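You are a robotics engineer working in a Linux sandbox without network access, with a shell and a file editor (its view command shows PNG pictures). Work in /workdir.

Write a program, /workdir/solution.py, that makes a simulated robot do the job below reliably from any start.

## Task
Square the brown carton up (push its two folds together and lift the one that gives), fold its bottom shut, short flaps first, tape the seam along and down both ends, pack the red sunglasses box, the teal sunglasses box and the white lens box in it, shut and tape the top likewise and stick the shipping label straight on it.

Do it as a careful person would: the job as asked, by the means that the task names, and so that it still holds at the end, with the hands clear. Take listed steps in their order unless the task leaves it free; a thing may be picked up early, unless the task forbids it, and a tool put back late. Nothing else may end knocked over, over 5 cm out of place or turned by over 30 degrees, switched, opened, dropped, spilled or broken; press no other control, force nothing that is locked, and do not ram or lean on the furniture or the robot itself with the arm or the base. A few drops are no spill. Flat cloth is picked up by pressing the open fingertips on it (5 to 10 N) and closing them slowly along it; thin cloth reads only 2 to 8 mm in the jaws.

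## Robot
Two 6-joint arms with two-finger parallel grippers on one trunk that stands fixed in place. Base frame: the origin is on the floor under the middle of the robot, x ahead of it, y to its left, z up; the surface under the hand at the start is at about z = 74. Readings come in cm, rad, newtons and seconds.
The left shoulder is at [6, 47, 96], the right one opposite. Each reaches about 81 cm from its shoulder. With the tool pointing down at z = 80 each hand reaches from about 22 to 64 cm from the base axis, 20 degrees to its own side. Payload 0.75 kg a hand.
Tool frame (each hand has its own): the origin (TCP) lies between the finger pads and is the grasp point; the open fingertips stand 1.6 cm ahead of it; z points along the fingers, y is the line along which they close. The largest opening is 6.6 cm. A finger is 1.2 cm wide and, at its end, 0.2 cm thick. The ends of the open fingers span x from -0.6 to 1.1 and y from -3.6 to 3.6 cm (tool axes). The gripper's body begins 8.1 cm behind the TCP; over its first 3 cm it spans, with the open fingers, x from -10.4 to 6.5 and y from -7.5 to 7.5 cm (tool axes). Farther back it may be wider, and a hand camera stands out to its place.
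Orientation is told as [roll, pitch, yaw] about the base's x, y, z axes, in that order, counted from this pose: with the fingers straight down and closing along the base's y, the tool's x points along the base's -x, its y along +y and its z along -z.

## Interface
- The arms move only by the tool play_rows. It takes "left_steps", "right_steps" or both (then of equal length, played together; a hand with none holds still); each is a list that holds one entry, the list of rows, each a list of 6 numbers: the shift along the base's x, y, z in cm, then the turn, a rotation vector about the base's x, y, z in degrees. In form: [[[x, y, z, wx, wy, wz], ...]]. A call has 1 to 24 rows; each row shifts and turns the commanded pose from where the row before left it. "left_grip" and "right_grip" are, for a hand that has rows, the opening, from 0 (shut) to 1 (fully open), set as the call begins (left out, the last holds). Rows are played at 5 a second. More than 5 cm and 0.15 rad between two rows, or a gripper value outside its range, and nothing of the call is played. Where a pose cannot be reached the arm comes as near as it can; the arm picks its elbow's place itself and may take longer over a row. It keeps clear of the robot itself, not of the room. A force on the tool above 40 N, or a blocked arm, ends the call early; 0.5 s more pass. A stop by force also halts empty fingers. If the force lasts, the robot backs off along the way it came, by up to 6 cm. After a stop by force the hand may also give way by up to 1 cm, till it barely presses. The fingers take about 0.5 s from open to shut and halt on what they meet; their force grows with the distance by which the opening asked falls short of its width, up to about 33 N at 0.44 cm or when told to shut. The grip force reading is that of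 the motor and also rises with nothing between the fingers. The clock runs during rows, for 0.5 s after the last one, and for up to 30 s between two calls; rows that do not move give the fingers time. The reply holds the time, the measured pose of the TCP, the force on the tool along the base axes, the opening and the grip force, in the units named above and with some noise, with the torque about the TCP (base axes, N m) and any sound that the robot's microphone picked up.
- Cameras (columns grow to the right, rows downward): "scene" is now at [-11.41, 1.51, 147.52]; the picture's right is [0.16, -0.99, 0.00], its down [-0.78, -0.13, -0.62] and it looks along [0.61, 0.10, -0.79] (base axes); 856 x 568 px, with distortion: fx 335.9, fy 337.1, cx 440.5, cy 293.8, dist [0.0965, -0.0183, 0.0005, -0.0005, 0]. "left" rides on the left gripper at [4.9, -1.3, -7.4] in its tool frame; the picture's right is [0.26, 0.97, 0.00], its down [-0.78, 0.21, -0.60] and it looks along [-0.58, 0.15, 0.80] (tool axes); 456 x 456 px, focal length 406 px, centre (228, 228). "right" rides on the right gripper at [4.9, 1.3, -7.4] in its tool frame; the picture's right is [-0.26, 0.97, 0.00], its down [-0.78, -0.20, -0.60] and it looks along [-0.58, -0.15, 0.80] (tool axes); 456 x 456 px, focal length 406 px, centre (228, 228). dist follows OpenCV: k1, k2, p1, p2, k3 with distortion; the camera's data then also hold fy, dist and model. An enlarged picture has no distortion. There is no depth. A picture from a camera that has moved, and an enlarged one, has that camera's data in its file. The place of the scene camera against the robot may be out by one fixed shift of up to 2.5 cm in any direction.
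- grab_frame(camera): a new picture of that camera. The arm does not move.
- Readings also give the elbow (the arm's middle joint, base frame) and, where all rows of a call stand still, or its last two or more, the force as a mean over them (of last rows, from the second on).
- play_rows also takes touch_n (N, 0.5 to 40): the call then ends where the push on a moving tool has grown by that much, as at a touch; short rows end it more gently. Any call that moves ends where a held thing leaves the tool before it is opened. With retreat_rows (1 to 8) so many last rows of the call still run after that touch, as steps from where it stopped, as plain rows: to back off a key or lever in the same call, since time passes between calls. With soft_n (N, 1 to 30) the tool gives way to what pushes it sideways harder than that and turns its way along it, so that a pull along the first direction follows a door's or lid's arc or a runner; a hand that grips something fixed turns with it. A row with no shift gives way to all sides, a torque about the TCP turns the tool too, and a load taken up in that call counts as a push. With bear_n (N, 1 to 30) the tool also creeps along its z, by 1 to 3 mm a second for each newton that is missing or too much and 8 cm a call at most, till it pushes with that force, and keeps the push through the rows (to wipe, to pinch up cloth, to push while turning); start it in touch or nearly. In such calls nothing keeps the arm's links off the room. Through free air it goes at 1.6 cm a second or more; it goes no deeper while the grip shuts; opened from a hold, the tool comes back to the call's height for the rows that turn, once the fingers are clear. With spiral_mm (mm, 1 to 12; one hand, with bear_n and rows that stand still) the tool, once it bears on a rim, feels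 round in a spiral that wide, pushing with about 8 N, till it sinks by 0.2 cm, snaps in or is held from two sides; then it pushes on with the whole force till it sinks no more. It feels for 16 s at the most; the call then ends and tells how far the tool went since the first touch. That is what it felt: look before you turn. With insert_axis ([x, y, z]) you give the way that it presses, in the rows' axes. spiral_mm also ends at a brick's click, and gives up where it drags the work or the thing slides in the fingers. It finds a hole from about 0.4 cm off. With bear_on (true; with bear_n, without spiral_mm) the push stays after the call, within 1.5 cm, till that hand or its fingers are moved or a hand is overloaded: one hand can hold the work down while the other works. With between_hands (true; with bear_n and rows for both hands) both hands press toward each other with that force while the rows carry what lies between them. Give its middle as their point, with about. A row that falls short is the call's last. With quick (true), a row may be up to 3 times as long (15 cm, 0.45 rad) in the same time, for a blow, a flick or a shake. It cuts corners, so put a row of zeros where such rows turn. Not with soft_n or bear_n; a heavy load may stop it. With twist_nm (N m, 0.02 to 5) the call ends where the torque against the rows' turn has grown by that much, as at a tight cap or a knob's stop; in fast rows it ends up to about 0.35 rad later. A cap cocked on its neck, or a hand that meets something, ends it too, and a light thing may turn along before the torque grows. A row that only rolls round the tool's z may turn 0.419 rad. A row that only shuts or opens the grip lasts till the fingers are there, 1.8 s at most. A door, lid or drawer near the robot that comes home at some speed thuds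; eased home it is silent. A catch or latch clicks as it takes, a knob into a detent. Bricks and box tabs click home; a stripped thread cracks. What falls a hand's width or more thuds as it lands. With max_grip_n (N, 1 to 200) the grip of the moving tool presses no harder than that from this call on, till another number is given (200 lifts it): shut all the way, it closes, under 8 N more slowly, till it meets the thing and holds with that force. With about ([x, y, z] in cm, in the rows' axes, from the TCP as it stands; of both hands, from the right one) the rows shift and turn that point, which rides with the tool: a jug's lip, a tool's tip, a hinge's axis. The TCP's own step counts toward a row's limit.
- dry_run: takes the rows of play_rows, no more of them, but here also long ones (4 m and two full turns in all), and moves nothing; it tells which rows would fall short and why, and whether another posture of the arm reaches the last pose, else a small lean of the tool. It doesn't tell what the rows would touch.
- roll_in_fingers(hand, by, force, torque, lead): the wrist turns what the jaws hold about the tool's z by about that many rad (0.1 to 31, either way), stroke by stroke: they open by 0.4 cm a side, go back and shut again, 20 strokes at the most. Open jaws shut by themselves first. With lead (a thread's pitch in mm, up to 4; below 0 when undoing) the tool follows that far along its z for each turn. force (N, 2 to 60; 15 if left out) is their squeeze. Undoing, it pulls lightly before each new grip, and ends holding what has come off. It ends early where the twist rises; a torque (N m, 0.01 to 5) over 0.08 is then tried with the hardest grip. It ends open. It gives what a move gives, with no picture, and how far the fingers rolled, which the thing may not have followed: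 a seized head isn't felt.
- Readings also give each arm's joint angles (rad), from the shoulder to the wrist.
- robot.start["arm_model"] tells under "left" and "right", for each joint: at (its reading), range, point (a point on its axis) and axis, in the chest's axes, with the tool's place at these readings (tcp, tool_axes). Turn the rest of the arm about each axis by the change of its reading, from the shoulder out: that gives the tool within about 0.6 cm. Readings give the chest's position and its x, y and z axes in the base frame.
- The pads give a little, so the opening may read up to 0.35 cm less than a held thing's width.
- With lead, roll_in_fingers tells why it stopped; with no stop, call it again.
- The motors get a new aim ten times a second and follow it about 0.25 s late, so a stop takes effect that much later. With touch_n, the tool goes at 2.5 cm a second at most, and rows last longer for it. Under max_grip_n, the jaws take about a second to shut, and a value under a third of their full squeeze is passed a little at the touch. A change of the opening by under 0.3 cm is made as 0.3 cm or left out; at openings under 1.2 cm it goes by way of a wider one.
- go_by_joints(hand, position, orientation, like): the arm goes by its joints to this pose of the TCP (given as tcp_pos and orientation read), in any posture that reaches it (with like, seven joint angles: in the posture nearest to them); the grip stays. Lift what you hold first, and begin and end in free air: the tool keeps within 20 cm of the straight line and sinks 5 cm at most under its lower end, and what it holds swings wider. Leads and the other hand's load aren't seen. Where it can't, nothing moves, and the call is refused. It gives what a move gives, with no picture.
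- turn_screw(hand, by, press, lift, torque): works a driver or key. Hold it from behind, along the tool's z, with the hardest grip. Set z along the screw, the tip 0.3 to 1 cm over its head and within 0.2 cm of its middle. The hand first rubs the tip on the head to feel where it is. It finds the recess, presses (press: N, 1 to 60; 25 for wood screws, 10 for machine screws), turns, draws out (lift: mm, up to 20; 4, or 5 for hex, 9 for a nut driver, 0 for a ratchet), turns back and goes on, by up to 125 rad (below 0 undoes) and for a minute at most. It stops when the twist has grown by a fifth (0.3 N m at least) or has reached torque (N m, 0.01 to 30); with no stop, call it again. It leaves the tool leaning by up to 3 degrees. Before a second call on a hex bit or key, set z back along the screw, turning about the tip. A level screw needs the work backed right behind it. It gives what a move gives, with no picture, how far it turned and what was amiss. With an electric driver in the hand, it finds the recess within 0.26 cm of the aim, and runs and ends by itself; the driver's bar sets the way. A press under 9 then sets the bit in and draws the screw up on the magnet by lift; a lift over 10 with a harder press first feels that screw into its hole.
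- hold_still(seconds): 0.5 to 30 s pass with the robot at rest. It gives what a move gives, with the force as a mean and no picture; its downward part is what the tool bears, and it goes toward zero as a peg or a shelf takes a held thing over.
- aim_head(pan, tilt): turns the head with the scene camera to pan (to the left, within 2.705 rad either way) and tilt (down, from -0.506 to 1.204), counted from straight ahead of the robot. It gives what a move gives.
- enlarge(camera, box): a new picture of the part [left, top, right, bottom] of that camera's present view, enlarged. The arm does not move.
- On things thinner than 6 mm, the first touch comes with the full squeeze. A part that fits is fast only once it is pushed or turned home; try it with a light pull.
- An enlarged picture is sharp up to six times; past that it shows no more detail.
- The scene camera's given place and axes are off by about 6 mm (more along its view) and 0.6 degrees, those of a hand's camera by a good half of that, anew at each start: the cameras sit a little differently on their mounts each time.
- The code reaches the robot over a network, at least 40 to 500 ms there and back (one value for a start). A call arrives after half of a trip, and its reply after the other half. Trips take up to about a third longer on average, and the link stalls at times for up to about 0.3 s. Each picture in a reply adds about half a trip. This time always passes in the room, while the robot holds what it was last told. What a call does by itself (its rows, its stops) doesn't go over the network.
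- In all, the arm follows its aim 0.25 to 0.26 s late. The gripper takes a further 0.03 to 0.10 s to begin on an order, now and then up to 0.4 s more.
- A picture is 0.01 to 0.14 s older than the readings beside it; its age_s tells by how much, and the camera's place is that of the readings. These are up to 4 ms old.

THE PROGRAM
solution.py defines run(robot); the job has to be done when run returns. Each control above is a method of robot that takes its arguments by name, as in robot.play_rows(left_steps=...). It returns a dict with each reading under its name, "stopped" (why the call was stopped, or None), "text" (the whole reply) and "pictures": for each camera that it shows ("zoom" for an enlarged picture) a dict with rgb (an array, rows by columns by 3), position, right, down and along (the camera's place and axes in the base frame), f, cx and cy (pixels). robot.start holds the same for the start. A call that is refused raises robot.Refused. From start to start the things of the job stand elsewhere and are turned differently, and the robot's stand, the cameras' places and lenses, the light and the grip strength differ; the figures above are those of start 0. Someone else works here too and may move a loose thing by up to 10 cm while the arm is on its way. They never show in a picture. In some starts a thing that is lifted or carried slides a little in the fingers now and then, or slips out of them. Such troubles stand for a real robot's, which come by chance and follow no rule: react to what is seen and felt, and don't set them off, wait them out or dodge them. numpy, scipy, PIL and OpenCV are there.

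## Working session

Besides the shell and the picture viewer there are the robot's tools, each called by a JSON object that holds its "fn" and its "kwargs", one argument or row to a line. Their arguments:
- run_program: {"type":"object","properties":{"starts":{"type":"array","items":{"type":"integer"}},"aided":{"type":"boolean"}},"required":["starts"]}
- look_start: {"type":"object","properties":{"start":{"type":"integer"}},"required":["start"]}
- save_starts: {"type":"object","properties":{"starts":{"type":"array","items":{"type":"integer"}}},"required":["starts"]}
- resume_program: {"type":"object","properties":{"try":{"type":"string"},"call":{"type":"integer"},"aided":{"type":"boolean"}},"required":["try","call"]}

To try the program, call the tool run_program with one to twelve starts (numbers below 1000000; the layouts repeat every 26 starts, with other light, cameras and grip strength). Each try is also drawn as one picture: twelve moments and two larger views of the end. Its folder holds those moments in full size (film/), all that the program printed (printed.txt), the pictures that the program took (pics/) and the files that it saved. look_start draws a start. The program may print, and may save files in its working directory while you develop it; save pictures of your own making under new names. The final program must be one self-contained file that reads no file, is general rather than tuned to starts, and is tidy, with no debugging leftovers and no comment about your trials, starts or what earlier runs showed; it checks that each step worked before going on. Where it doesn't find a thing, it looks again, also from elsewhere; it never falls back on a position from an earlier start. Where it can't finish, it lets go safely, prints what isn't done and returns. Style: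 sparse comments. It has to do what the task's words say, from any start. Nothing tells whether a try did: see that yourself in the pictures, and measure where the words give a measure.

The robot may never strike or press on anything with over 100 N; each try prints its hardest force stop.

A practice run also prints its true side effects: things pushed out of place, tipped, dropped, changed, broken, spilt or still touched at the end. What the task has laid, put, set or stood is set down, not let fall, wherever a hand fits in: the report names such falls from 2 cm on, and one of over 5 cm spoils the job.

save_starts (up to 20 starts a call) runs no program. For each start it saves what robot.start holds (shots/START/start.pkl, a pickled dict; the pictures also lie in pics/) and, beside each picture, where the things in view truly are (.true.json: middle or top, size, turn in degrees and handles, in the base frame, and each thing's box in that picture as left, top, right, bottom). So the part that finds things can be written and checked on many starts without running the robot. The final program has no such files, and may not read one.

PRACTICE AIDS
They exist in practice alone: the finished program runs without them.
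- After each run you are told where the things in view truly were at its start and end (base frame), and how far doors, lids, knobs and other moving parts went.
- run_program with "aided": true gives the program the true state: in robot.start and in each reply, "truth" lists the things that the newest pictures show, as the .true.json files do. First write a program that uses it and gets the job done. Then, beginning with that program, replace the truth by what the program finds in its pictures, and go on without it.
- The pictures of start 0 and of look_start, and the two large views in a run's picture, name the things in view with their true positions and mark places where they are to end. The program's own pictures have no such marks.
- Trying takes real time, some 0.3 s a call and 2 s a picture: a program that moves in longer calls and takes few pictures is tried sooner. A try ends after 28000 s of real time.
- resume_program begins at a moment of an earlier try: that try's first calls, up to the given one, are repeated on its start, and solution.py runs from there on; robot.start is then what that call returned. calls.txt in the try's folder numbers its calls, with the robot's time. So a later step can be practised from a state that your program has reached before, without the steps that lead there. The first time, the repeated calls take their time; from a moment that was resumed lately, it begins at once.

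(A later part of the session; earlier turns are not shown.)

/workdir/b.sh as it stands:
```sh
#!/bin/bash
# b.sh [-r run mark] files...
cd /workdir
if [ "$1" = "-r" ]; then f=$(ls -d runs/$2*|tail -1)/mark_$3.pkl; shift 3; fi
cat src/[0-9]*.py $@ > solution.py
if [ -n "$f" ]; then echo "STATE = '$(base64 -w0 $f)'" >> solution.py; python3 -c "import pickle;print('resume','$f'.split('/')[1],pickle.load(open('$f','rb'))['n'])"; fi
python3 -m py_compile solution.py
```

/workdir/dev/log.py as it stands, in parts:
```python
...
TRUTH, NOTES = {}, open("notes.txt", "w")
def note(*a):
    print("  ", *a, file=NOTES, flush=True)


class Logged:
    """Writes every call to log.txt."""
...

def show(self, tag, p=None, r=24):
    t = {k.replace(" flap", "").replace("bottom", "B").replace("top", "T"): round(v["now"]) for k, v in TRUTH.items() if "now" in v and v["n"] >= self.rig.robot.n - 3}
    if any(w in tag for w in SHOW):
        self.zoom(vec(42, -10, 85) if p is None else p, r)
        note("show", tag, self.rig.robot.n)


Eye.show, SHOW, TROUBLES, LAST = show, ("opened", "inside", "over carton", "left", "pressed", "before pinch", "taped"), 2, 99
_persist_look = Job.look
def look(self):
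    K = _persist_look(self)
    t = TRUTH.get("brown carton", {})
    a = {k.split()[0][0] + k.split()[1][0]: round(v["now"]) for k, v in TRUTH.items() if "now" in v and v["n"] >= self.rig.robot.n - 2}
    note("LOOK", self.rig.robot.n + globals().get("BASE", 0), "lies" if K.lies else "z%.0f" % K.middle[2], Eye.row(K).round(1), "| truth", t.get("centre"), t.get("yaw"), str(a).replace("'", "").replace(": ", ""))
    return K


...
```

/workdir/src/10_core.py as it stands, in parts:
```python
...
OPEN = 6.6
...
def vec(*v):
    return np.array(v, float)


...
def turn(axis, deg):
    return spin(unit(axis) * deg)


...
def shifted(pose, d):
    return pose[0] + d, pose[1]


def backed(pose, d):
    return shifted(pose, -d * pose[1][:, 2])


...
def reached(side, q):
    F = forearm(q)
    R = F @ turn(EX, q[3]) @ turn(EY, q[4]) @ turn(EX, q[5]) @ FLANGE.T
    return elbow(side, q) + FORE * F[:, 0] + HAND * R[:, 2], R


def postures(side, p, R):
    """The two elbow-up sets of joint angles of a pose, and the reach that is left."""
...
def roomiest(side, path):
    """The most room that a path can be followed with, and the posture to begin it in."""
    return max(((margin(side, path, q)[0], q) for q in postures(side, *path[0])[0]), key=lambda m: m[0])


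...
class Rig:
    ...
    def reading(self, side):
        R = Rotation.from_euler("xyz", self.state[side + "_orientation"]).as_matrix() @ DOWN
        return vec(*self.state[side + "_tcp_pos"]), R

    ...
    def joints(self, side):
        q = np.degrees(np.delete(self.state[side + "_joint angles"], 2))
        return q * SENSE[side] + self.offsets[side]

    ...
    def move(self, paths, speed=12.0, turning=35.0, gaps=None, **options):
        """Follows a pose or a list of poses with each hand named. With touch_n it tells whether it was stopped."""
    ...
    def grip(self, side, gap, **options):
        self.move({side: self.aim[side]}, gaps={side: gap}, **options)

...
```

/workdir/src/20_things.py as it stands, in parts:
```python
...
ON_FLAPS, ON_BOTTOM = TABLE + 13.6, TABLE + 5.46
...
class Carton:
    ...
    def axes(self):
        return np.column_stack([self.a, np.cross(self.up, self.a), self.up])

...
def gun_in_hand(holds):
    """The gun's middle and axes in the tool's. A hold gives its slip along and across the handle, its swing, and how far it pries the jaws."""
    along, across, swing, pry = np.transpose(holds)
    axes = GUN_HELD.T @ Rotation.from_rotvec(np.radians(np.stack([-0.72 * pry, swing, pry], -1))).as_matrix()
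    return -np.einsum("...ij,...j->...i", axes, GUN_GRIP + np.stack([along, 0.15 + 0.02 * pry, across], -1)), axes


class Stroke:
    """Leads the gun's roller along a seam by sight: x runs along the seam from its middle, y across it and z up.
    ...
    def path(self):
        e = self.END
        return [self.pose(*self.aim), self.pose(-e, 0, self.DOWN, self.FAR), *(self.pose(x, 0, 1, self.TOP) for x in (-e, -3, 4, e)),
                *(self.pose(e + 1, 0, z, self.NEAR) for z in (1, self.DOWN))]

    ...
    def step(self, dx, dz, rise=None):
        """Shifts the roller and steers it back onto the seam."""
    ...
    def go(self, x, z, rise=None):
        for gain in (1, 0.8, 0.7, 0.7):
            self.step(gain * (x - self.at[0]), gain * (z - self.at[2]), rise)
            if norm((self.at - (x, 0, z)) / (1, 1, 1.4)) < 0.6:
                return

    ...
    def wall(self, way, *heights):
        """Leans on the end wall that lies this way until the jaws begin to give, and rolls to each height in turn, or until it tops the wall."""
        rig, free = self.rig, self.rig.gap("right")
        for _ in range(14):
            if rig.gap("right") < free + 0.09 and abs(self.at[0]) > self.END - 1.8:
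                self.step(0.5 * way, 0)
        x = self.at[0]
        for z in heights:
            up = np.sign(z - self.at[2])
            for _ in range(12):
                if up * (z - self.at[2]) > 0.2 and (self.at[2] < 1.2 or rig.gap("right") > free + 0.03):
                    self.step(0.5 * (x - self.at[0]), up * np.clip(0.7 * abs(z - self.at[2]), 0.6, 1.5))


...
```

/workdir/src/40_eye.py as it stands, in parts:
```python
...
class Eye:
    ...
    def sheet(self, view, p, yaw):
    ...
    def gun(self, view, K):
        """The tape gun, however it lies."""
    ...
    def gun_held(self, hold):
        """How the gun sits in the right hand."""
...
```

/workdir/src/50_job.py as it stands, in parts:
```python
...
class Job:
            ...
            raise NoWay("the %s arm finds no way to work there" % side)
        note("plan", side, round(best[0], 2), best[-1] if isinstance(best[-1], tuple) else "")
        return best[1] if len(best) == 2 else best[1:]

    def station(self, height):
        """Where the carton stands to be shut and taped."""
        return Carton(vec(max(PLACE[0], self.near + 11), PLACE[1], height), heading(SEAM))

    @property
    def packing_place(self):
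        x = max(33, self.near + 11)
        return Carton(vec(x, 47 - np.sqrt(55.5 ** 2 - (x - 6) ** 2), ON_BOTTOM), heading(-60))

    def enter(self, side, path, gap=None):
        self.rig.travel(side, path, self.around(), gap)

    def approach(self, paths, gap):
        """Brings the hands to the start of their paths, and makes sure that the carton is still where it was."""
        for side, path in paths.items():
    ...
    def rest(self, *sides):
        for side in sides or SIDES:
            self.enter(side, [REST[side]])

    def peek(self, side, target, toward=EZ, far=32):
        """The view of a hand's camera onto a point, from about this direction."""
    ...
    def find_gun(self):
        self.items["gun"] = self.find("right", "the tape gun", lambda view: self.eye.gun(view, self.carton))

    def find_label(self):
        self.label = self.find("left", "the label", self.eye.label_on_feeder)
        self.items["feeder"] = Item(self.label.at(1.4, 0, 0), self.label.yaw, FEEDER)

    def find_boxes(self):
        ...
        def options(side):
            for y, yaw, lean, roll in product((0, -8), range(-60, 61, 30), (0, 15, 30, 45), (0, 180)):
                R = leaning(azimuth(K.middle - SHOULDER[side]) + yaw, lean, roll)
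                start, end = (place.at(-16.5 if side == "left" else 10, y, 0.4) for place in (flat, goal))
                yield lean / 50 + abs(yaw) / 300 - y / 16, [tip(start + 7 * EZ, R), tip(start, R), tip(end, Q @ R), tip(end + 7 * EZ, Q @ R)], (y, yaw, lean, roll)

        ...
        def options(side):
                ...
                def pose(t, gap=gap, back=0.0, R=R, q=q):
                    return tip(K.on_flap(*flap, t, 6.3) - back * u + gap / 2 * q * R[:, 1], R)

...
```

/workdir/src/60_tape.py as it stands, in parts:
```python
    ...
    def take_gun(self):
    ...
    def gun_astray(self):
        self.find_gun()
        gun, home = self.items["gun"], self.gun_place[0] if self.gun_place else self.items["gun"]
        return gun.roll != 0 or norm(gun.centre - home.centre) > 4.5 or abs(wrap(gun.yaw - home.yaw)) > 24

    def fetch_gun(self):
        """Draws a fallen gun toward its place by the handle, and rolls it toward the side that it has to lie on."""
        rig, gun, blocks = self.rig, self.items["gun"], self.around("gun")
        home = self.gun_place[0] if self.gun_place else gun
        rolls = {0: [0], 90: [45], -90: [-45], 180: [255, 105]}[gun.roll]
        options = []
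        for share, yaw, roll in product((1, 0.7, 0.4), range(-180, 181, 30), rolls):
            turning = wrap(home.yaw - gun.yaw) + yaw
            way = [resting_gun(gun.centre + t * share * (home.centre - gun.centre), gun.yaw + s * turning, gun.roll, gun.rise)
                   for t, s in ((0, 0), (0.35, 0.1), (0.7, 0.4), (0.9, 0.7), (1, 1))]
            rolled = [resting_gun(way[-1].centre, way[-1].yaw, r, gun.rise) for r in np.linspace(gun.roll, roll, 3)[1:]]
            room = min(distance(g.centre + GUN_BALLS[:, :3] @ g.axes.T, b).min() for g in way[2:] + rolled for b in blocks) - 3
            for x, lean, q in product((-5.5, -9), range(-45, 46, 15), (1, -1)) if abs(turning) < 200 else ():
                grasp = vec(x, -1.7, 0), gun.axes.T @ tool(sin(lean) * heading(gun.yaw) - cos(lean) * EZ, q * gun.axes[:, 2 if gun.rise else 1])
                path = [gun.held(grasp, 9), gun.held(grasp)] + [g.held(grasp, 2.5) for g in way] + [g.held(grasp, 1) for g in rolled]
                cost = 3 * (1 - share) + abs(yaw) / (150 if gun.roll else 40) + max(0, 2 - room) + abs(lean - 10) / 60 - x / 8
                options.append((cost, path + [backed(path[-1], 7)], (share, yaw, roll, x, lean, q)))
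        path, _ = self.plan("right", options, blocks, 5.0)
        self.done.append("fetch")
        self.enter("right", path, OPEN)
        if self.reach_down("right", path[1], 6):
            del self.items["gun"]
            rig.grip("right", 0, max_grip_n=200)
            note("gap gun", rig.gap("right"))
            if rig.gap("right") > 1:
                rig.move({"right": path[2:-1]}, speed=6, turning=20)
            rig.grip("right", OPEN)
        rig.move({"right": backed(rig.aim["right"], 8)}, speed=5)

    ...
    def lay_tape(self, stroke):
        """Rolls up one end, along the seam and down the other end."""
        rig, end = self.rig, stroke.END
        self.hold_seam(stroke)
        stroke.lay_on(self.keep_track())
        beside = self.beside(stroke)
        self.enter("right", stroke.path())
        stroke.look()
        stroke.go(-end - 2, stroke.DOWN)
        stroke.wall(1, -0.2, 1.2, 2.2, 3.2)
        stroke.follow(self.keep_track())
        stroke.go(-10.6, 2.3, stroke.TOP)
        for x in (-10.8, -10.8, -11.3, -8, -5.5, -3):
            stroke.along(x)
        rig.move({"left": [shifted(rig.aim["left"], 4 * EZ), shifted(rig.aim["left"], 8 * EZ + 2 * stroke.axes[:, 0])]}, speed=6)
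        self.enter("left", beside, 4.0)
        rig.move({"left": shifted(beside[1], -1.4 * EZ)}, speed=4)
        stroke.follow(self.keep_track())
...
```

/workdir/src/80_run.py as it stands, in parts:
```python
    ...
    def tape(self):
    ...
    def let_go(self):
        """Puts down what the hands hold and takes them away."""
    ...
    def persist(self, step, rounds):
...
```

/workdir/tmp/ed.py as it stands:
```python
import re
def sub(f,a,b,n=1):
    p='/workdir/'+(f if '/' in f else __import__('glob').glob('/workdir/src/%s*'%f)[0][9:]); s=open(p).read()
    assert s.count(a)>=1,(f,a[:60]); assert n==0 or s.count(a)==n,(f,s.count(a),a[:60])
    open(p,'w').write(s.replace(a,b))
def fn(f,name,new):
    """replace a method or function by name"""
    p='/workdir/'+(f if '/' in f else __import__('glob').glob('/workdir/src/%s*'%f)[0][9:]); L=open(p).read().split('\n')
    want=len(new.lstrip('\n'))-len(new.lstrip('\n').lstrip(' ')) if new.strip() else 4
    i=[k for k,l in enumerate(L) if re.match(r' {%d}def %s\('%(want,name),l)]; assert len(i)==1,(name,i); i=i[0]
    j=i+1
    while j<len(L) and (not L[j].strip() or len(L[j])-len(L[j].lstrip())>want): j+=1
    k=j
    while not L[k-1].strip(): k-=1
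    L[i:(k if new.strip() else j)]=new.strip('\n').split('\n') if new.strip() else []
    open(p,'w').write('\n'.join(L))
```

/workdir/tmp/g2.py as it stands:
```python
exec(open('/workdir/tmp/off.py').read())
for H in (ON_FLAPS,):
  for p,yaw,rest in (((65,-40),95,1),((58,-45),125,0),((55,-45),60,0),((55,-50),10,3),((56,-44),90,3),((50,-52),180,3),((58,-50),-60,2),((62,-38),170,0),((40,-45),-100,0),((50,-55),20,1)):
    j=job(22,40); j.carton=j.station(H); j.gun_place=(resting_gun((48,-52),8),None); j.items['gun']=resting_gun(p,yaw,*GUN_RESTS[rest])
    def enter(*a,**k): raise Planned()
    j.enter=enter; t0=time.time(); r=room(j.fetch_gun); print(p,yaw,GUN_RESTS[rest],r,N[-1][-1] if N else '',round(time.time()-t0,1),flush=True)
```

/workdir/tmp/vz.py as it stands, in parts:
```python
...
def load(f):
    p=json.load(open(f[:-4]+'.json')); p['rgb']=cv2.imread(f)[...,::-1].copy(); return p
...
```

```bash
cd /workdir
python3 - <<'E'
import sys; sys.path.insert(0,'tmp')
from ed import *
sub('20','''    @property
    def at(self):
        (p, R), (middle''','''    def steepest(self):
        """The greatest rise that the arm reaches at the far end; there the roller meets the wall near the end of its tape."""
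        places = (-self.END - 2, 0, self.DOWN + 2), (1 - self.END, 0, 3)
        return next((r for r in range(114, self.FAR, -2) if all(postures("right", *self.pose(*p, r))[1] > 0.6 for p in places)), self.FAR)

    @property
    def at(self):
        (p, R), (middle''')
sub('20','''        x = self.at[0]
        for z in heights:
''','''        x = self.at[0]
        self.eye.show("wall", self)
        for z in heights:
''')
sub('60','''        self.enter("right", stroke.path())
        stroke.look()
        stroke.go(-end - 2, stroke.DOWN)
''','''        path = stroke.path()
        self.enter("right", [shifted(path[0], vec(-10, -14, 0))] + path)
        rig.move({"right": path[0]}, speed=10)
        stroke.look()
        stroke.step(0, -6)
        stroke.go(-end - 2, stroke.DOWN, stroke.steepest())
''')
sub('60','''            for x, lean, q in product((-5.5, -9), range(-45, 46, 15), (1, -1)) if abs(turning) < 200 else ():''','''            for x, lean, q, aside in product((-5.5, -9), range(-45, 46, 15), (1, -1), (0, -18, 18)) if abs(turning) < 200 else ():''')
sub('60','''                cost = 3 * (1 - share) + abs(yaw) / (150 if gun.roll else 40) + max(0, 2 - room) + abs(lean - 10) / 60 - x / 8
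                options.append((cost, path + [backed(path[-1], 7)], (share, yaw, roll, x, lean, q)))''','''                path[:3] = [(p, turn(gun.axes[:, 0], aside) @ R) for p, R in path[:3]]
                cost = 3 * (1 - share) + abs(yaw) / (150 if gun.roll else 40) + max(0, 2 - room) + abs(lean - 10) / 60 - x / 8 + abs(aside) / 12
                options.append((cost, path + [backed(path[-1], 7)], (share, yaw, roll, x, lean, q, aside)))''')
sub('dev/log.py','''def show(self, tag, p=None, r=24):
''','''def show(self, tag, p=None, r=24):
    if tag == "wall":
        s, was = p, p.hold
        free = s.at; s.hold = self.gun_held(was); A = s.axes.T @ self.rig.pose("right")[1] @ gun_in_hand(s.hold)[1]
        note("WALL", self.rig.robot.n, "aim", s.aim, "free", free, "true", s.at, "rise %.0f" % np.degrees(np.arctan2(-A[2, 0], -A[0, 0])), "axis", A[:, 2]); s.hold = was
        return
''')
sub('dev/log.py','"taped"), 2, 99','"taped"), 4, 99')
sub('dev/log.py','("opened", "inside", "over carton", "left", "pressed", "before pinch", "taped")','("inside", "left", "before pinch")')
E
python3 tmp/g2.py; sed -i 's/(65,-40),95,1/(65,-40),95,1/; s/j=job(22,40)/j=job(26,40)/' tmp/g2.py; python3 tmp/g2.py | grep -E "^\(6"
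```

```text
(65, -40) 95 (-90, 20.6) -9  6.7
(58, -45) 125 (0, 0) 1.9 (1, 0, 0, -5.5, -15, 1, 0) 0.3
(55, -45) 60 (0, 0) 2.0 (1, 30, 0, -5.5, 15, 1, 0) 0.4
(55, -50) 10 (180, 0) 1.51 (1, 30, 255, -5.5, 45, 1, 0) 1.2
(56, -44) 90 (180, 0) 2.0 (1, 0, 255, -5.5, 15, 1, 0) 0.7
(50, -52) 180 (180, 0) 1.59 (1, 0, 255, -5.5, 15, 1, 0) 0.6
(58, -50) -60 (90, 6.9) 2.0 (1, -30, 45, -5.5, 0, -1, 0) 0.4
(62, -38) 170 (0, 0) 0.17 (1, 0, 0, -5.5, -30, 1, -18) 0.6
(40, -45) -100 (0, 0) 2.0 (1, 0, 0, -5.5, 0, 1, 0) 0.3
(50, -55) 20 (-90, 20.6) 2.0 (1, 0, -45, -5.5, 15, 1, 0) 0.4
(65, -40) 95 (-90, 20.6) 2.0 (1, 0, -45, -5.5, 0, 1, -18) 1.4
(62, -38) 170 (0, 0) 1.78 (1, 0, 0, -5.5, -30, 1, 0) 0.4
```

```bash
cd /workdir && cat > dev/drop.py <<'E'


def run(robot):
    j = Job(Logged(robot)); rig = j.rig
    j.persist(j.calibrate, 2); j.look(); j.find_gun(); j.find_label(); j.find_boxes()
    label = j.eye.sheet(j.peek("left", j.label.centre, far=26), j.label.centre, j.label.yaw); j.rest()
    note("LABEL", j.label.centre, label and label.centre, TRUTH.get("shipping label", {}).get("centre"))
    dice = np.random.default_rng(int(100 * rig.reading("left")[0][0] + j.label.centre[1]))
    def truth(tag):
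        t = TRUTH.get("red tape gun", {}); g = j.items.get("gun")
        note(tag, rig.robot.n, g and (g.centre.round(1), round(g.yaw), g.roll), "| truth", t.get("centre"), t.get("yaw"), t.get("tilt"))
    for trial in range(4):
        try:
            j.find_gun(); j.take_gun()
            s = Stroke(j.eye, j.station(ON_BOTTOM)); path = s.path(); via = shifted(path[0], vec(-10, -14, 0))
            qa, qb = rig.joints("right"), roomiest("right", [via] + path)[1]
            t = dice.uniform(0.35, 1)
            if qa[4] * qb[4] > 0 and t < 0.9:
                rig.move({"right": [reached("right", qa + u * (qb - qa)) for u in np.linspace(0, t, 12)[1:]]}, speed=10, turning=20)
            else:
                j.enter("right", [via] + path)
            rig.grip("right", OPEN); rig.load["right"] = np.zeros((0, 4)); note("DROP", t)
        except (Trouble, robot.Refused) as e:
            note("TROUBLE take", e); j.let_go()
        for _ in range(5):
            try:
                j.rest(); astray = j.gun_astray(); truth("SEEN")
                if not astray: break
                j.fetch_gun()
            except (Trouble, robot.Refused) as e:
                note("TROUBLE", rig.robot.n, e); j.let_go()
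                if isinstance(e, NoWay) or "seen" in str(e): return
        else:
            return
E
./b.sh dev/log.py dev/drop.py
```

```text
(no output)
```

{"fn": "run_program", "kwargs": {
  "starts": [5,6,7,9],
  "aided": true
}}

```text
start 5: the program ran to its end; ended at 364 s after 162 calls; force stops 0; side effects: none; picture: runs/100_start5/film.png
truly, at the start (base frame, cm): brown carton middle [49.9, -6.0, 74.2], turned -90.0 degrees; red sunglasses box middle [38.6, 12.4, 76.1], turned -156.0 degrees; brown carton inside top [45.4, -6.0, 82.8], turned -90.0 degrees; teal sunglasses box middle [40.8, 28.2, 76.1], turned 39.0 degrees; white lens box middle [66.0, 11.1, 76.0], turned -141.0 degrees; shipping label middle [65.9, 24.0, 81.5], turned -90.0 degrees; brown carton left bottom flap middle [40.9, -2.5, 74.9], turned to 0.0 degrees (shut 90.0, open 0.0); brown carton front bottom flap middle [40.5, -6.0, 74.2], turned to 0.0 degrees (shut 90.0, open 0.0); brown carton left wall middle [49.9, -2.5, 74.9], turned to 2.0 degrees (shut 90.0, open 0.0); brown carton back bottom flap middle [40.5, -23.0, 75.2], turned to 0.0 degrees (shut 90.0, open 0.0); brown carton right bottom flap middle [40.9, -26.5, 74.5], turned to -0.0 degrees (shut 90.0, open 0.0); label feeder middle [68.5, 24.0, 77.7], turned -90.0 degrees; brown carton back wall middle [49.9, -23.0, 75.2], turned to 178.0 degrees (shut 90.0, open 0.0); brown carton left top flap middle [58.9, -2.5, 74.9], turned to 0.0 degrees (shut 90.0, open 0.0); brown carton front top flap middle [59.3, -6.0, 74.2], turned to 0.0 degrees (shut 90.0, open 0.0); brown carton back top flap middle [59.3, -23.0, 75.2], turned to 0.0 degrees (shut 90.0, open 0.0)
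truly, at the end (base frame, cm): brown carton middle [49.6, -2.6, 74.2], turned -89.0 degrees; red sunglasses box middle [38.4, 12.8, 76.1], turned -158.0 degrees; brown carton inside top [45.1, -2.7, 82.9], turned -89.0 degrees; teal sunglasses box middle [40.8, 28.2, 76.1], turned 39.0 degrees; white lens box middle [66.1, 11.1, 76.0], turned -141.0 degrees; shipping label middle [65.9, 24.0, 81.5], turned -90.0 degrees; red tape gun middle [60.7, -46.8, 76.7], turned 179.0 degrees
truly, parts that move: brown carton left bottom flap turns from 90 (shut) to 0 (open) degrees: 0 at the start, -0.1 to 0 on the way, -0.1 at the end; brown carton front bottom flap turns from 90 (shut) to 0 (open) degrees: 0 at the start, 0 to 0.2 on the way, 0.2 at the end; brown carton left wall turns from 90 (shut) to 0 (open) degrees: 2 at the start, 2 to 2 on the way, 2 at the end; brown carton back bottom flap turns from 90 (shut) to 0 (open) degrees: 0 at the start, 0 to 0.3 on the way, 0.3 at the end; brown carton right bottom flap turns from 90 (shut) to 0 (open) degrees: -0 at the start, -0 to 0.2 on the way, 0 at the end; brown carton back wall turns from 90 (shut) to 0 (open) degrees: 178 at the start, 178 to 178 on the way, 178 at the end; brown carton left top flap turns from 90 (shut) to 0 (open) degrees: 0 at the start, 0 to 0.4 on the way, 0.4 at the end; brown carton front top flap turns from 90 (shut) to 0 (open) degrees: 0 at the start, -0.1 to 0 on the way, -0.1 at the end

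start 6: the program ran to its end; ended at 365 s after 174 calls; force stops 0; side effects: none; picture: runs/100_start6/film.png
truly, at the start (base frame, cm): red sunglasses box middle [35.3, 15.3, 76.1], turned -17.0 degrees; brown carton inside top [29.2, -7.0, 82.8], turned -94.0 degrees; teal sunglasses box middle [34.1, 31.2, 76.1], turned 171.0 degrees; white lens box middle [56.8, 9.3, 76.0], turned 125.0 degrees; shipping label middle [56.7, 26.7, 81.5], turned -102.0 degrees; brown carton left wall middle [33.9, -3.8, 74.9], turned to 2.0 degrees (shut 90.0, open 0.0); brown carton left top flap middle [42.9, -4.4, 74.9], turned to 0.0 degrees (shut 90.0, open 0.0); brown carton front top flap middle [43.0, -8.0, 74.2], turned to 0.0 degrees (shut 90.0, open 0.0); brown carton left bottom flap middle [25.0, -3.2, 74.9], turned to 0.0 degrees (shut 90.0, open 0.0); brown carton front bottom flap middle [24.3, -6.7, 74.2], turned to 0.0 degrees (shut 90.0, open 0.0); brown carton back wall middle [32.5, -24.3, 75.2], turned to 178.0 degrees (shut 90.0, open 0.0); brown carton back top flap middle [41.9, -24.9, 75.2], turned to 0.0 degrees (shut 90.0, open 0.0); brown carton back bottom flap middle [23.2, -23.6, 75.2], turned to 0.0 degrees (shut 90.0, open 0.0); label feeder middle [59.2, 26.2, 77.7], turned -102.0 degrees; carton leaflet middle [75.2, -10.9, 87.3], turned -84.0 degrees
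truly, at the end (base frame, cm): brown carton middle [33.9, -6.8, 74.2], turned -95.0 degrees; red sunglasses box middle [35.3, 15.3, 76.1], turned -17.0 degrees; brown carton inside top [29.4, -6.5, 82.9], turned -95.0 degrees; teal sunglasses box middle [34.1, 31.2, 76.1], turned 171.0 degrees; white lens box middle [56.8, 9.3, 76.0], turned 125.0 degrees; shipping label middle [56.7, 26.7, 81.5], turned -102.0 degrees; red tape gun middle [51.0, -44.2, 76.9], turned -116.0 degrees; brown carton back top flap middle [41.7, -24.6, 75.1], turned to 0.4 degrees (shut 90.0, open 0.0); brown carton back wall middle [32.4, -23.8, 75.2], turned to 178.0 degrees (shut 90.0, open 0.0); brown carton front top flap middle [43.2, -7.7, 74.2], turned to 0.2 degrees (shut 90.0, open 0.0); carton leaflet middle [75.2, -10.9, 87.3], turned -84.0 degrees; brown carton back bottom flap middle [23.0, -22.9, 75.1], turned to 0.3 degrees (shut 90.0, open 0.0); brown carton left top flap middle [43.1, -4.1, 74.9], turned to 0.1 degrees (shut 90.0, open 0.0); brown carton left wall middle [34.2, -3.3, 74.9], turned to 2.0 degrees (shut 90.0, open 0.0); brown carton front bottom flap middle [24.5, -6.0, 74.2], turned to 0.0 degrees (shut 90.0, open 0.0); brown carton left bottom flap middle [25.2, -2.6, 74.9], turned to 0.1 degrees (shut 90.0, open 0.0)
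truly, parts that move: brown carton left wall turns from 90 (shut) to 0 (open) degrees: 2 at the start, 2 to 2 on the way, 2 at the end; brown carton left top flap turns from 90 (shut) to 0 (open) degrees: 0 at the start, 0 to 0.1 on the way, 0.1 at the end; brown carton front top flap turns from 90 (shut) to 0 (open) degrees: 0 at the start, 0 to 0.2 on the way, 0.2 at the end; brown carton left bottom flap turns from 90 (shut) to 0 (open) degrees: 0 at the start, 0 to 0.1 on the way, 0.1 at the end; brown carton front bottom flap turns from 90 (shut) to 0 (open) degrees: 0 at the start, 0 to 0 on the way, 0 at the end; brown carton back wall turns from 90 (shut) to 0 (open) degrees: 178 at the start, 178 to 178 on the way, 178 at the end; brown carton back top flap turns from 90 (shut) to 0 (open) degrees: 0 at the start, 0 to 0.4 on the way, 0.4 at the end; brown carton back bottom flap turns from 90 (shut) to 0 (open) degrees: 0 at the start, 0 to 0.3 on the way, 0.3 at the end

start 7: the program ran to its end; ended at 386 s after 176 calls; force stops 0; side effects: none; picture: runs/100_start7/film.png
truly, at the start (base frame, cm): red sunglasses box middle [37.7, 12.0, 76.1], turned -19.0 degrees; brown carton inside top [41.2, -7.4, 82.8], turned -114.0 degrees; teal sunglasses box middle [42.5, 31.5, 76.1], turned -176.0 degrees; white lens box middle [57.3, 9.9, 76.0], turned -144.0 degrees; shipping label middle [60.6, 25.6, 81.5], turned -78.0 degrees; brown carton front bottom flap middle [36.6, -5.4, 74.2], turned to 0.0 degrees (shut 90.0, open 0.0); brown carton left bottom flap middle [38.4, -2.4, 74.9], turned to 0.0 degrees (shut 90.0, open 0.0); brown carton back bottom flap middle [29.8, -21.0, 75.2], turned to 0.0 degrees (shut 90.0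, open 0.0); brown carton left wall middle [46.7, -6.0, 74.9], turned to 2.0 degrees (shut 90.0, open 0.0); brown carton back wall middle [38.4, -24.8, 75.2], turned to 178.0 degrees (shut 90.0, open 0.0); brown carton left top flap middle [54.9, -9.7, 74.9], turned to 0.0 degrees (shut 90.0, open 0.0); brown carton front top flap middle [53.8, -13.0, 74.2], turned to 0.0 degrees (shut 90.0, open 0.0); brown carton back top flap middle [46.9, -28.6, 75.2], turned to 0.0 degrees (shut 90.0, open 0.0); label feeder middle [63.1, 26.2, 77.7], turned -78.0 degrees
truly, at the end (base frame, cm): brown carton middle [45.9, -8.0, 74.2], turned -115.0 degrees; red sunglasses box middle [37.7, 12.0, 76.1], turned -19.0 degrees; brown carton inside top [41.8, -6.1, 82.8], turned -115.0 degrees; teal sunglasses box middle [42.5, 31.5, 76.1], turned -176.0 degrees; white lens box middle [57.3, 9.9, 76.0], turned -144.0 degrees; shipping label middle [60.6, 25.6, 81.5], turned -78.0 degrees; red tape gun middle [47.0, -48.3, 76.9], turned -13.0 degrees; brown carton right top flap middle [45.2, -30.4, 74.5], turned to 0.1 degrees (shut 90.0, open 0.0); brown carton back top flap middle [47.1, -27.4, 75.2], turned to -0.0 degrees (shut 90.0, open 0.0); brown carton back wall middle [38.6, -23.4, 75.2], turned to 178.0 degrees (shut 90.0, open 0.0); brown carton right bottom flap middle [29.0, -22.7, 74.5], turned to 0.1 degrees (shut 90.0, open 0.0); brown carton back bottom flap middle [30.1, -19.4, 75.1], turned to 0.3 degrees (shut 90.0, open 0.0); brown carton front top flap middle [54.4, -12.1, 74.2], turned to 0.4 degrees (shut 90.0, open 0.0); brown carton left top flap middle [55.5, -8.7, 74.9], turned to -0.7 degrees (shut 90.0, open 0.0); brown carton left wall middle [47.4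, -4.9, 74.9], turned to 2.0 degrees (shut 90.0, open 0.0)
truly, parts that move: brown carton front bottom flap turns from 90 (shut) to 0 (open) degrees: 0 at the start, 0 to 0.5 on the way, 0.5 at the end; brown carton left bottom flap turns from 90 (shut) to 0 (open) degrees: 0 at the start, 0 to 0 on the way, 0 at the end; brown carton back bottom flap turns from 90 (shut) to 0 (open) degrees: 0 at the start, 0 to 0.3 on the way, 0.3 at the end; brown carton left wall turns from 90 (shut) to 0 (open) degrees: 2 at the start, 2 to 2 on the way, 2 at the end; brown carton back wall turns from 90 (shut) to 0 (open) degrees: 178 at the start, 178 to 178 on the way, 178 at the end; brown carton left top flap turns from 90 (shut) to 0 (open) degrees: 0 at the start, -0.7 to 0 on the way, -0.7 at the end; brown carton front top flap turns from 90 (shut) to 0 (open) degrees: 0 at the start, 0 to 0.4 on the way, 0.4 at the end; brown carton back top flap turns from 90 (shut) to 0 (open) degrees: 0 at the start, 0 to 0 on the way, -0 at the end

start 9: the program ran to its end; ended at 325 s after 151 calls; force stops 0; side effects: none; picture: runs/100_start9/film.png
truly, at the start (base frame, cm): brown carton middle [32.8, -13.4, 74.2], turned -91.0 degrees; red sunglasses box middle [34.0, 13.1, 76.1], turned 162.0 degrees; brown carton inside top [28.3, -13.4, 82.8], turned -91.0 degrees; teal sunglasses box middle [34.0, 27.5, 76.1], turned -138.0 degrees; white lens box middle [53.1, 3.5, 76.0], turned 58.0 degrees; shipping label middle [59.8, 19.1, 81.5], turned -89.0 degrees; brown carton left wall middle [32.8, -9.9, 74.9], turned to 2.0 degrees (shut 90.0, open 0.0); brown carton left bottom flap middle [23.8, -9.8, 74.9], turned to 0.0 degrees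 (shut 90.0, open 0.0); brown carton left top flap middle [41.8, -10.0, 74.9], turned to 0.0 degrees (shut 90.0, open 0.0); brown carton front bottom flap middle [23.4, -13.3, 74.2], turned to 0.0 degrees (shut 90.0, open 0.0); brown carton front top flap middle [42.2, -13.5, 74.2], turned to 0.0 degrees (shut 90.0, open 0.0); brown carton back wall middle [32.6, -30.4, 75.2], turned to 178.0 degrees (shut 90.0, open 0.0); brown carton back bottom flap middle [23.2, -30.3, 75.2], turned to 0.0 degrees (shut 90.0, open 0.0); brown carton back top flap middle [42.0, -30.5, 75.2], turned to 0.0 degrees (shut 90.0, open 0.0); label feeder middle [62.4, 19.2, 77.7], turned -89.0 degrees
truly, at the end (base frame, cm): red sunglasses box middle [34.0, 13.1, 76.1], turned 162.0 degrees; brown carton inside top [27.9, -12.2, 82.9], turned -96.0 degrees; teal sunglasses box middle [34.0, 27.5, 76.1], turned -138.0 degrees; white lens box middle [53.1, 3.5, 76.0], turned 58.0 degrees; shipping label middle [59.8, 19.1, 81.5], turned -89.0 degrees; brown carton right wall middle [30.3, -33.1, 74.5], turned to 2.0 degrees (shut 90.0, open 0.0); brown carton right top flap middle [39.2, -34.0, 74.5], turned to -0.0 degrees (shut 90.0, open 0.0); brown carton back wall middle [30.6, -29.6, 75.2], turned to 178.0 degrees (shut 90.0, open 0.0); brown carton back bottom flap middle [21.3, -28.6, 75.2], turned to -0.5 degrees (shut 90.0, open 0.0); brown carton back top flap middle [40.0, -30.5, 75.1], turned to 0.4 degrees (shut 90.0, open 0.0)
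truly, parts that move: brown carton left wall turns from 90 (shut) to 0 (open) degrees: 2 at the start, 2 to 2 on the way, 2 at the end; brown carton left bottom flap turns from 90 (shut) to 0 (open) degrees: 0 at the start, 0 to 0 on the way, 0 at the end; brown carton left top flap turns from 90 (shut) to 0 (open) degrees: 0 at the start, -0.1 to 0 on the way, -0.1 at the end; brown carton front bottom flap turns from 90 (shut) to 0 (open) degrees: 0 at the start, 0 to 0.1 on the way, 0.1 at the end; brown carton front top flap turns from 90 (shut) to 0 (open) degrees: 0 at the start, 0 to 0.3 on the way, 0.1 at the end; brown carton back wall turns from 90 (shut) to 0 (open) degrees: 178 at the start, 178 to 178 on the way, 178 at the end; brown carton back bottom flap turns from 90 (shut) to 0 (open) degrees: 0 at the start, -0.5 to 0.2 on the way, -0.5 at the end; brown carton back top flap turns from 90 (shut) to 0 (open) degrees: 0 at the start, 0 to 0.6 on the way, 0.4 at the end
```

```bash
cd /workdir && grep -E "LABEL|DROP|SEEN|TROUBLE|plan|gun " runs/100_start*/notes.txt | cut -c1-220 | head -80
```

```text
runs/100_start5/notes.txt:   gun [ 53.06 -46.99  76.9 ] 9.3 0 [(93, 0.59), (15, 0.09), (9, 0.07), (57, 0.43)]
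runs/100_start5/notes.txt:   plan left 2.0 
runs/100_start5/notes.txt:   LABEL [66.11 24.27 81.5 ] [66.03 24.22 81.5 ] [65.9, 24.0, 81.5]
runs/100_start5/notes.txt:   gun [ 53.06 -46.99  76.9 ] 9.3 0 [(93, 0.59), (15, 0.09), (9, 0.07), (57, 0.43)]
runs/100_start5/notes.txt:   plan right 1.9 
runs/100_start5/notes.txt:   gap gun 2.2
runs/100_start5/notes.txt:   DROP 0.4676805187577129
runs/100_start5/notes.txt:   gun [ 44.68 -54.17  78.92] 79.7 -90 [(7, 0.04), (86, 0.57), (41, 0.32), (21, 0.15)]
runs/100_start5/notes.txt:   SEEN 116 (array([ 44.7, -54.2,  78.9]), 80, -90) | truth [43.8, -54.0, 78.9] 78.0 90
runs/100_start5/notes.txt:   plan right 2.0 (1, 0, -45, -5.5, 15, 1, 0)
runs/100_start5/notes.txt:   gap gun 3.38
runs/100_start5/notes.txt:   gun [ 52.79 -48.16  76.9 ] 6.4 0 [(95, 0.61), (15, 0.09), (9, 0.06), (57, 0.42)]
runs/100_start5/notes.txt:   SEEN 129 (array([ 52.3, -47.8,  76.9]), 6, 0) | truth [52.0, -48.2, 76.9] 6.0 0
runs/100_start5/notes.txt:   gun [ 52.79 -48.16  76.9 ] 6.4 0 [(95, 0.61), (15, 0.09), (9, 0.06), (56, 0.42)]
runs/100_start5/notes.txt:   plan right 1.79 
runs/100_start5/notes.txt:   gap gun 2.2
runs/100_start5/notes.txt:   DROP 0.648480975720128
runs/100_start5/notes.txt:   gun [ 61.9  -46.74  76.9 ] 179.1 180 [(8, 0.06), (-1, -0.01), (-17, -0.17), (33, 0.28)]
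runs/100_start5/notes.txt:   gun [27.07  5.03 78.92] -142.4 -90 [(-27, -0.18), (14, 0.12), (-11, -0.09), (-2, -0.02)]
runs/100_start5/notes.txt:   gun [ 27.03 -34.24  78.92] 139.4 -90 [(-90, -0.63), (-44, -0.47), (-65, -0.63), (-60, -0.56)]
runs/100_start5/notes.txt:   plan right 2.0 
runs/100_start5/notes.txt:   gun [ 70.22 -48.12  76.9 ] 178.4 0 [(6, 0.33), (1, 0.12), (2, 0.1), (6, 0.33)]
runs/100_start5/notes.txt:   plan right 2.0 
runs/100_start5/notes.txt:   gun [ 54.95 -47.59  76.9 ] 41.5 180 [(31, 0.44), (16, 0.28), (10, 0.38), (34, 0.67)]
runs/100_start5/notes.txt:   plan right 2.0 
runs/100_start5/notes.txt:   plan right 2.0 
runs/100_start5/notes.txt:   gun [ 75.67 -45.33  76.9 ] -172.6 0 [(3, 0.16), (0, 0.0), (0, 0.0), (-6, -0.38)]
runs/100_start5/notes.txt:   TROUBLE 158 the tape gun isn't to be seen
runs/100_start6/notes.txt:   gun [ 52.18 -44.06  76.9 ] 2.7 0 [(94, 0.61), (15, 0.09), (7, 0.05), (54, 0.41)]
runs/100_start6/notes.txt:   plan left 2.0 
runs/100_start6/notes.txt:   LABEL [56.91 27.07 81.5 ] [56.23 27.06 81.5 ] [56.7, 26.7, 81.5]
runs/100_start6/notes.txt:   gun [ 52.18 -44.06  76.9 ] 2.7 0 [(94, 0.61), (15, 0.09), (7, 0.05), (54, 0.41)]
runs/100_start6/notes.txt:   plan right 1.07 
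runs/100_start6/notes.txt:   gap gun 2.18
runs/100_start6/notes.txt:   DROP 0.7524834095183341
runs/100_start6/notes.txt:   gun [ 53.66 -37.6   76.9 ] -126.2 0 [(111, 0.67), (14, 0.11), (34, 0.21), (58, 0.43)]
runs/100_start6/notes.txt:   SEEN 118 (array([ 53.1, -37.2,  76.9]), -126, 0) | truth [53.3, -37.6, 76.9] -127.0 0
runs/100_start6/notes.txt:   plan right 2.0 (1, -120, 0, -5.5, 0, 1, 0)
runs/100_start6/notes.txt:   gap gun 2.18
runs/100_start6/notes.txt:   gun [ 51.64 -44.    76.9 ] -115.3 0 [(111, 0.67), (10, 0.07), (31, 0.19), (56, 0.42)]
runs/100_start6/notes.txt:   SEEN 130 (array([ 51. , -43.5,  76.9]), -115, 0) | truth [51.2, -44.0, 76.9] -116.0 0
runs/100_start6/notes.txt:   plan right 2.0 (1, -120, 0, -5.5, 15, 1, 0)
runs/100_start6/notes.txt:   gap gun 2.18
runs/100_start6/notes.txt:   gun [ 51.63 -44.29  76.9 ] -116.6 0 [(111, 0.67), (12, 0.09), (29, 0.18), (56, 0.42)]
runs/100_start6/notes.txt:   SEEN 142 (array([ 51. , -43.9,  76.9]), -117, 0) | truth [51.2, -44.4, 76.9] -117.0 0
runs/100_start6/notes.txt:   plan right 2.0 (1, -120, 0, -5.5, 15, 1, 0)
runs/100_start6/notes.txt:   gap gun 2.18
runs/100_start6/notes.txt:   gun [ 51.65 -44.29  76.9 ] -116.5 0 [(111, 0.67), (12, 0.09), (29, 0.18), (56, 0.42)]
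runs/100_start6/notes.txt:   SEEN 154 (array([ 51. , -43.9,  76.9]), -117, 0) | truth [51.2, -44.4, 76.9] -117.0 0
runs/100_start6/notes.txt:   plan right 2.0 (1, -120, 0, -5.5, 15, 1, 0)
runs/100_start6/notes.txt:   gap gun 2.18
runs/100_start6/notes.txt:   gun [ 51.6  -44.34  76.9 ] -116.7 0 [(110, 0.67), (10, 0.08), (30, 0.18), (56, 0.43)]
runs/100_start6/notes.txt:   SEEN 166 (array([ 51. , -44. ,  76.9]), -117, 0) | truth [51.2, -44.5, 76.9] -117.0 0
runs/100_start6/notes.txt:   plan right 2.0 (1, -120, 0, -5.5, 15, 1, 0)
runs/100_start6/notes.txt:   gap gun 2.16
runs/100_start7/notes.txt:   gun [ 48.42 -47.14  76.9 ] 18.7 0 [(100, 0.62), (23, 0.14), (15, 0.11), (64, 0.47)]
runs/100_start7/notes.txt:   plan left 2.0 
runs/100_start7/notes.txt:   LABEL [61.2  25.46 81.5 ] [61.92 25.27 81.5 ] [60.6, 25.6, 81.5]
runs/100_start7/notes.txt:   gun [ 48.42 -47.14  76.9 ] 18.7 0 [(100, 0.62), (24, 0.14), (15, 0.11), (64, 0.47)]
runs/100_start7/notes.txt:   plan right 1.89 
runs/100_start7/notes.txt:   gap gun 2.18
runs/100_start7/notes.txt:   DROP 0.9761675337473135
runs/100_start7/notes.txt:   gun [ 67.25 -49.81  76.9 ] 119.1 0 [(92, 0.63), (18, 0.2), (9, 0.09), (48, 0.43)]
runs/100_start7/notes.txt:   SEEN 119 (array([ 66.5, -49.4,  76.9]), 119, 0) | truth [66.2, -49.3, 76.9] 117.0 0
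runs/100_start7/notes.txt:   plan right 0.97 (1, -30, 0, -5.5, -15, 1, -18)
runs/100_start7/notes.txt:   gap gun 2.25
runs/100_start7/notes.txt:   gun [ 47.21 -47.75  76.9 ] -12.7 0 [(101, 0.68), (22, 0.14), (13, 0.1), (50, 0.39)]
runs/100_start7/notes.txt:   SEEN 132 (array([ 46.6, -47.5,  76.9]), -13, 0) | truth [46.5, -47.3, 76.9] -13.0 0
runs/100_start7/notes.txt:   plan right 2.0 (1, -30, 0, -5.5, 0, 1, 0)
runs/100_start7/notes.txt:   gap gun 2.16
runs/100_start7/notes.txt:   gun [ 47.21 -47.88  76.9 ] -12.6 0 [(101, 0.68), (22, 0.14), (13, 0.1), (50, 0.39)]
runs/100_start7/notes.txt:   SEEN 144 (array([ 46.5, -47.7,  76.9]), -13, 0) | truth [46.5, -47.5, 76.9] -13.0 0
runs/100_start7/notes.txt:   plan right 2.0 (1, -30, 0, -5.5, 0, 1, 0)
runs/100_start7/notes.txt:   gap gun 2.18
runs/100_start7/notes.txt:   gun [ 47.82 -48.3   76.9 ] -11.3 0 [(102, 0.68), (22, 0.14), (12, 0.09), (51, 0.4)]
runs/100_start7/notes.txt:   SEEN 156 (array([ 47.1, -48. ,  76.9]), -11, 0) | truth [47.1, -47.9, 76.9] -11.0 0
runs/100_start7/notes.txt:   plan right 2.0 (1, -30, 0, -5.5, 0, 1, 0)
runs/100_start7/notes.txt:   gap gun 2.18
runs/100_start7/notes.txt:   gun [ 47.47 -48.32  76.9 ] -10.8 0 [(102, 0.68), (22, 0.15), (13, 0.1), (52, 0.41)]
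runs/100_start7/notes.txt:   SEEN 168 (array([ 46.7, -48. ,  76.9]), -11, 0) | truth [46.7, -47.8, 76.9] -11.0 0
```

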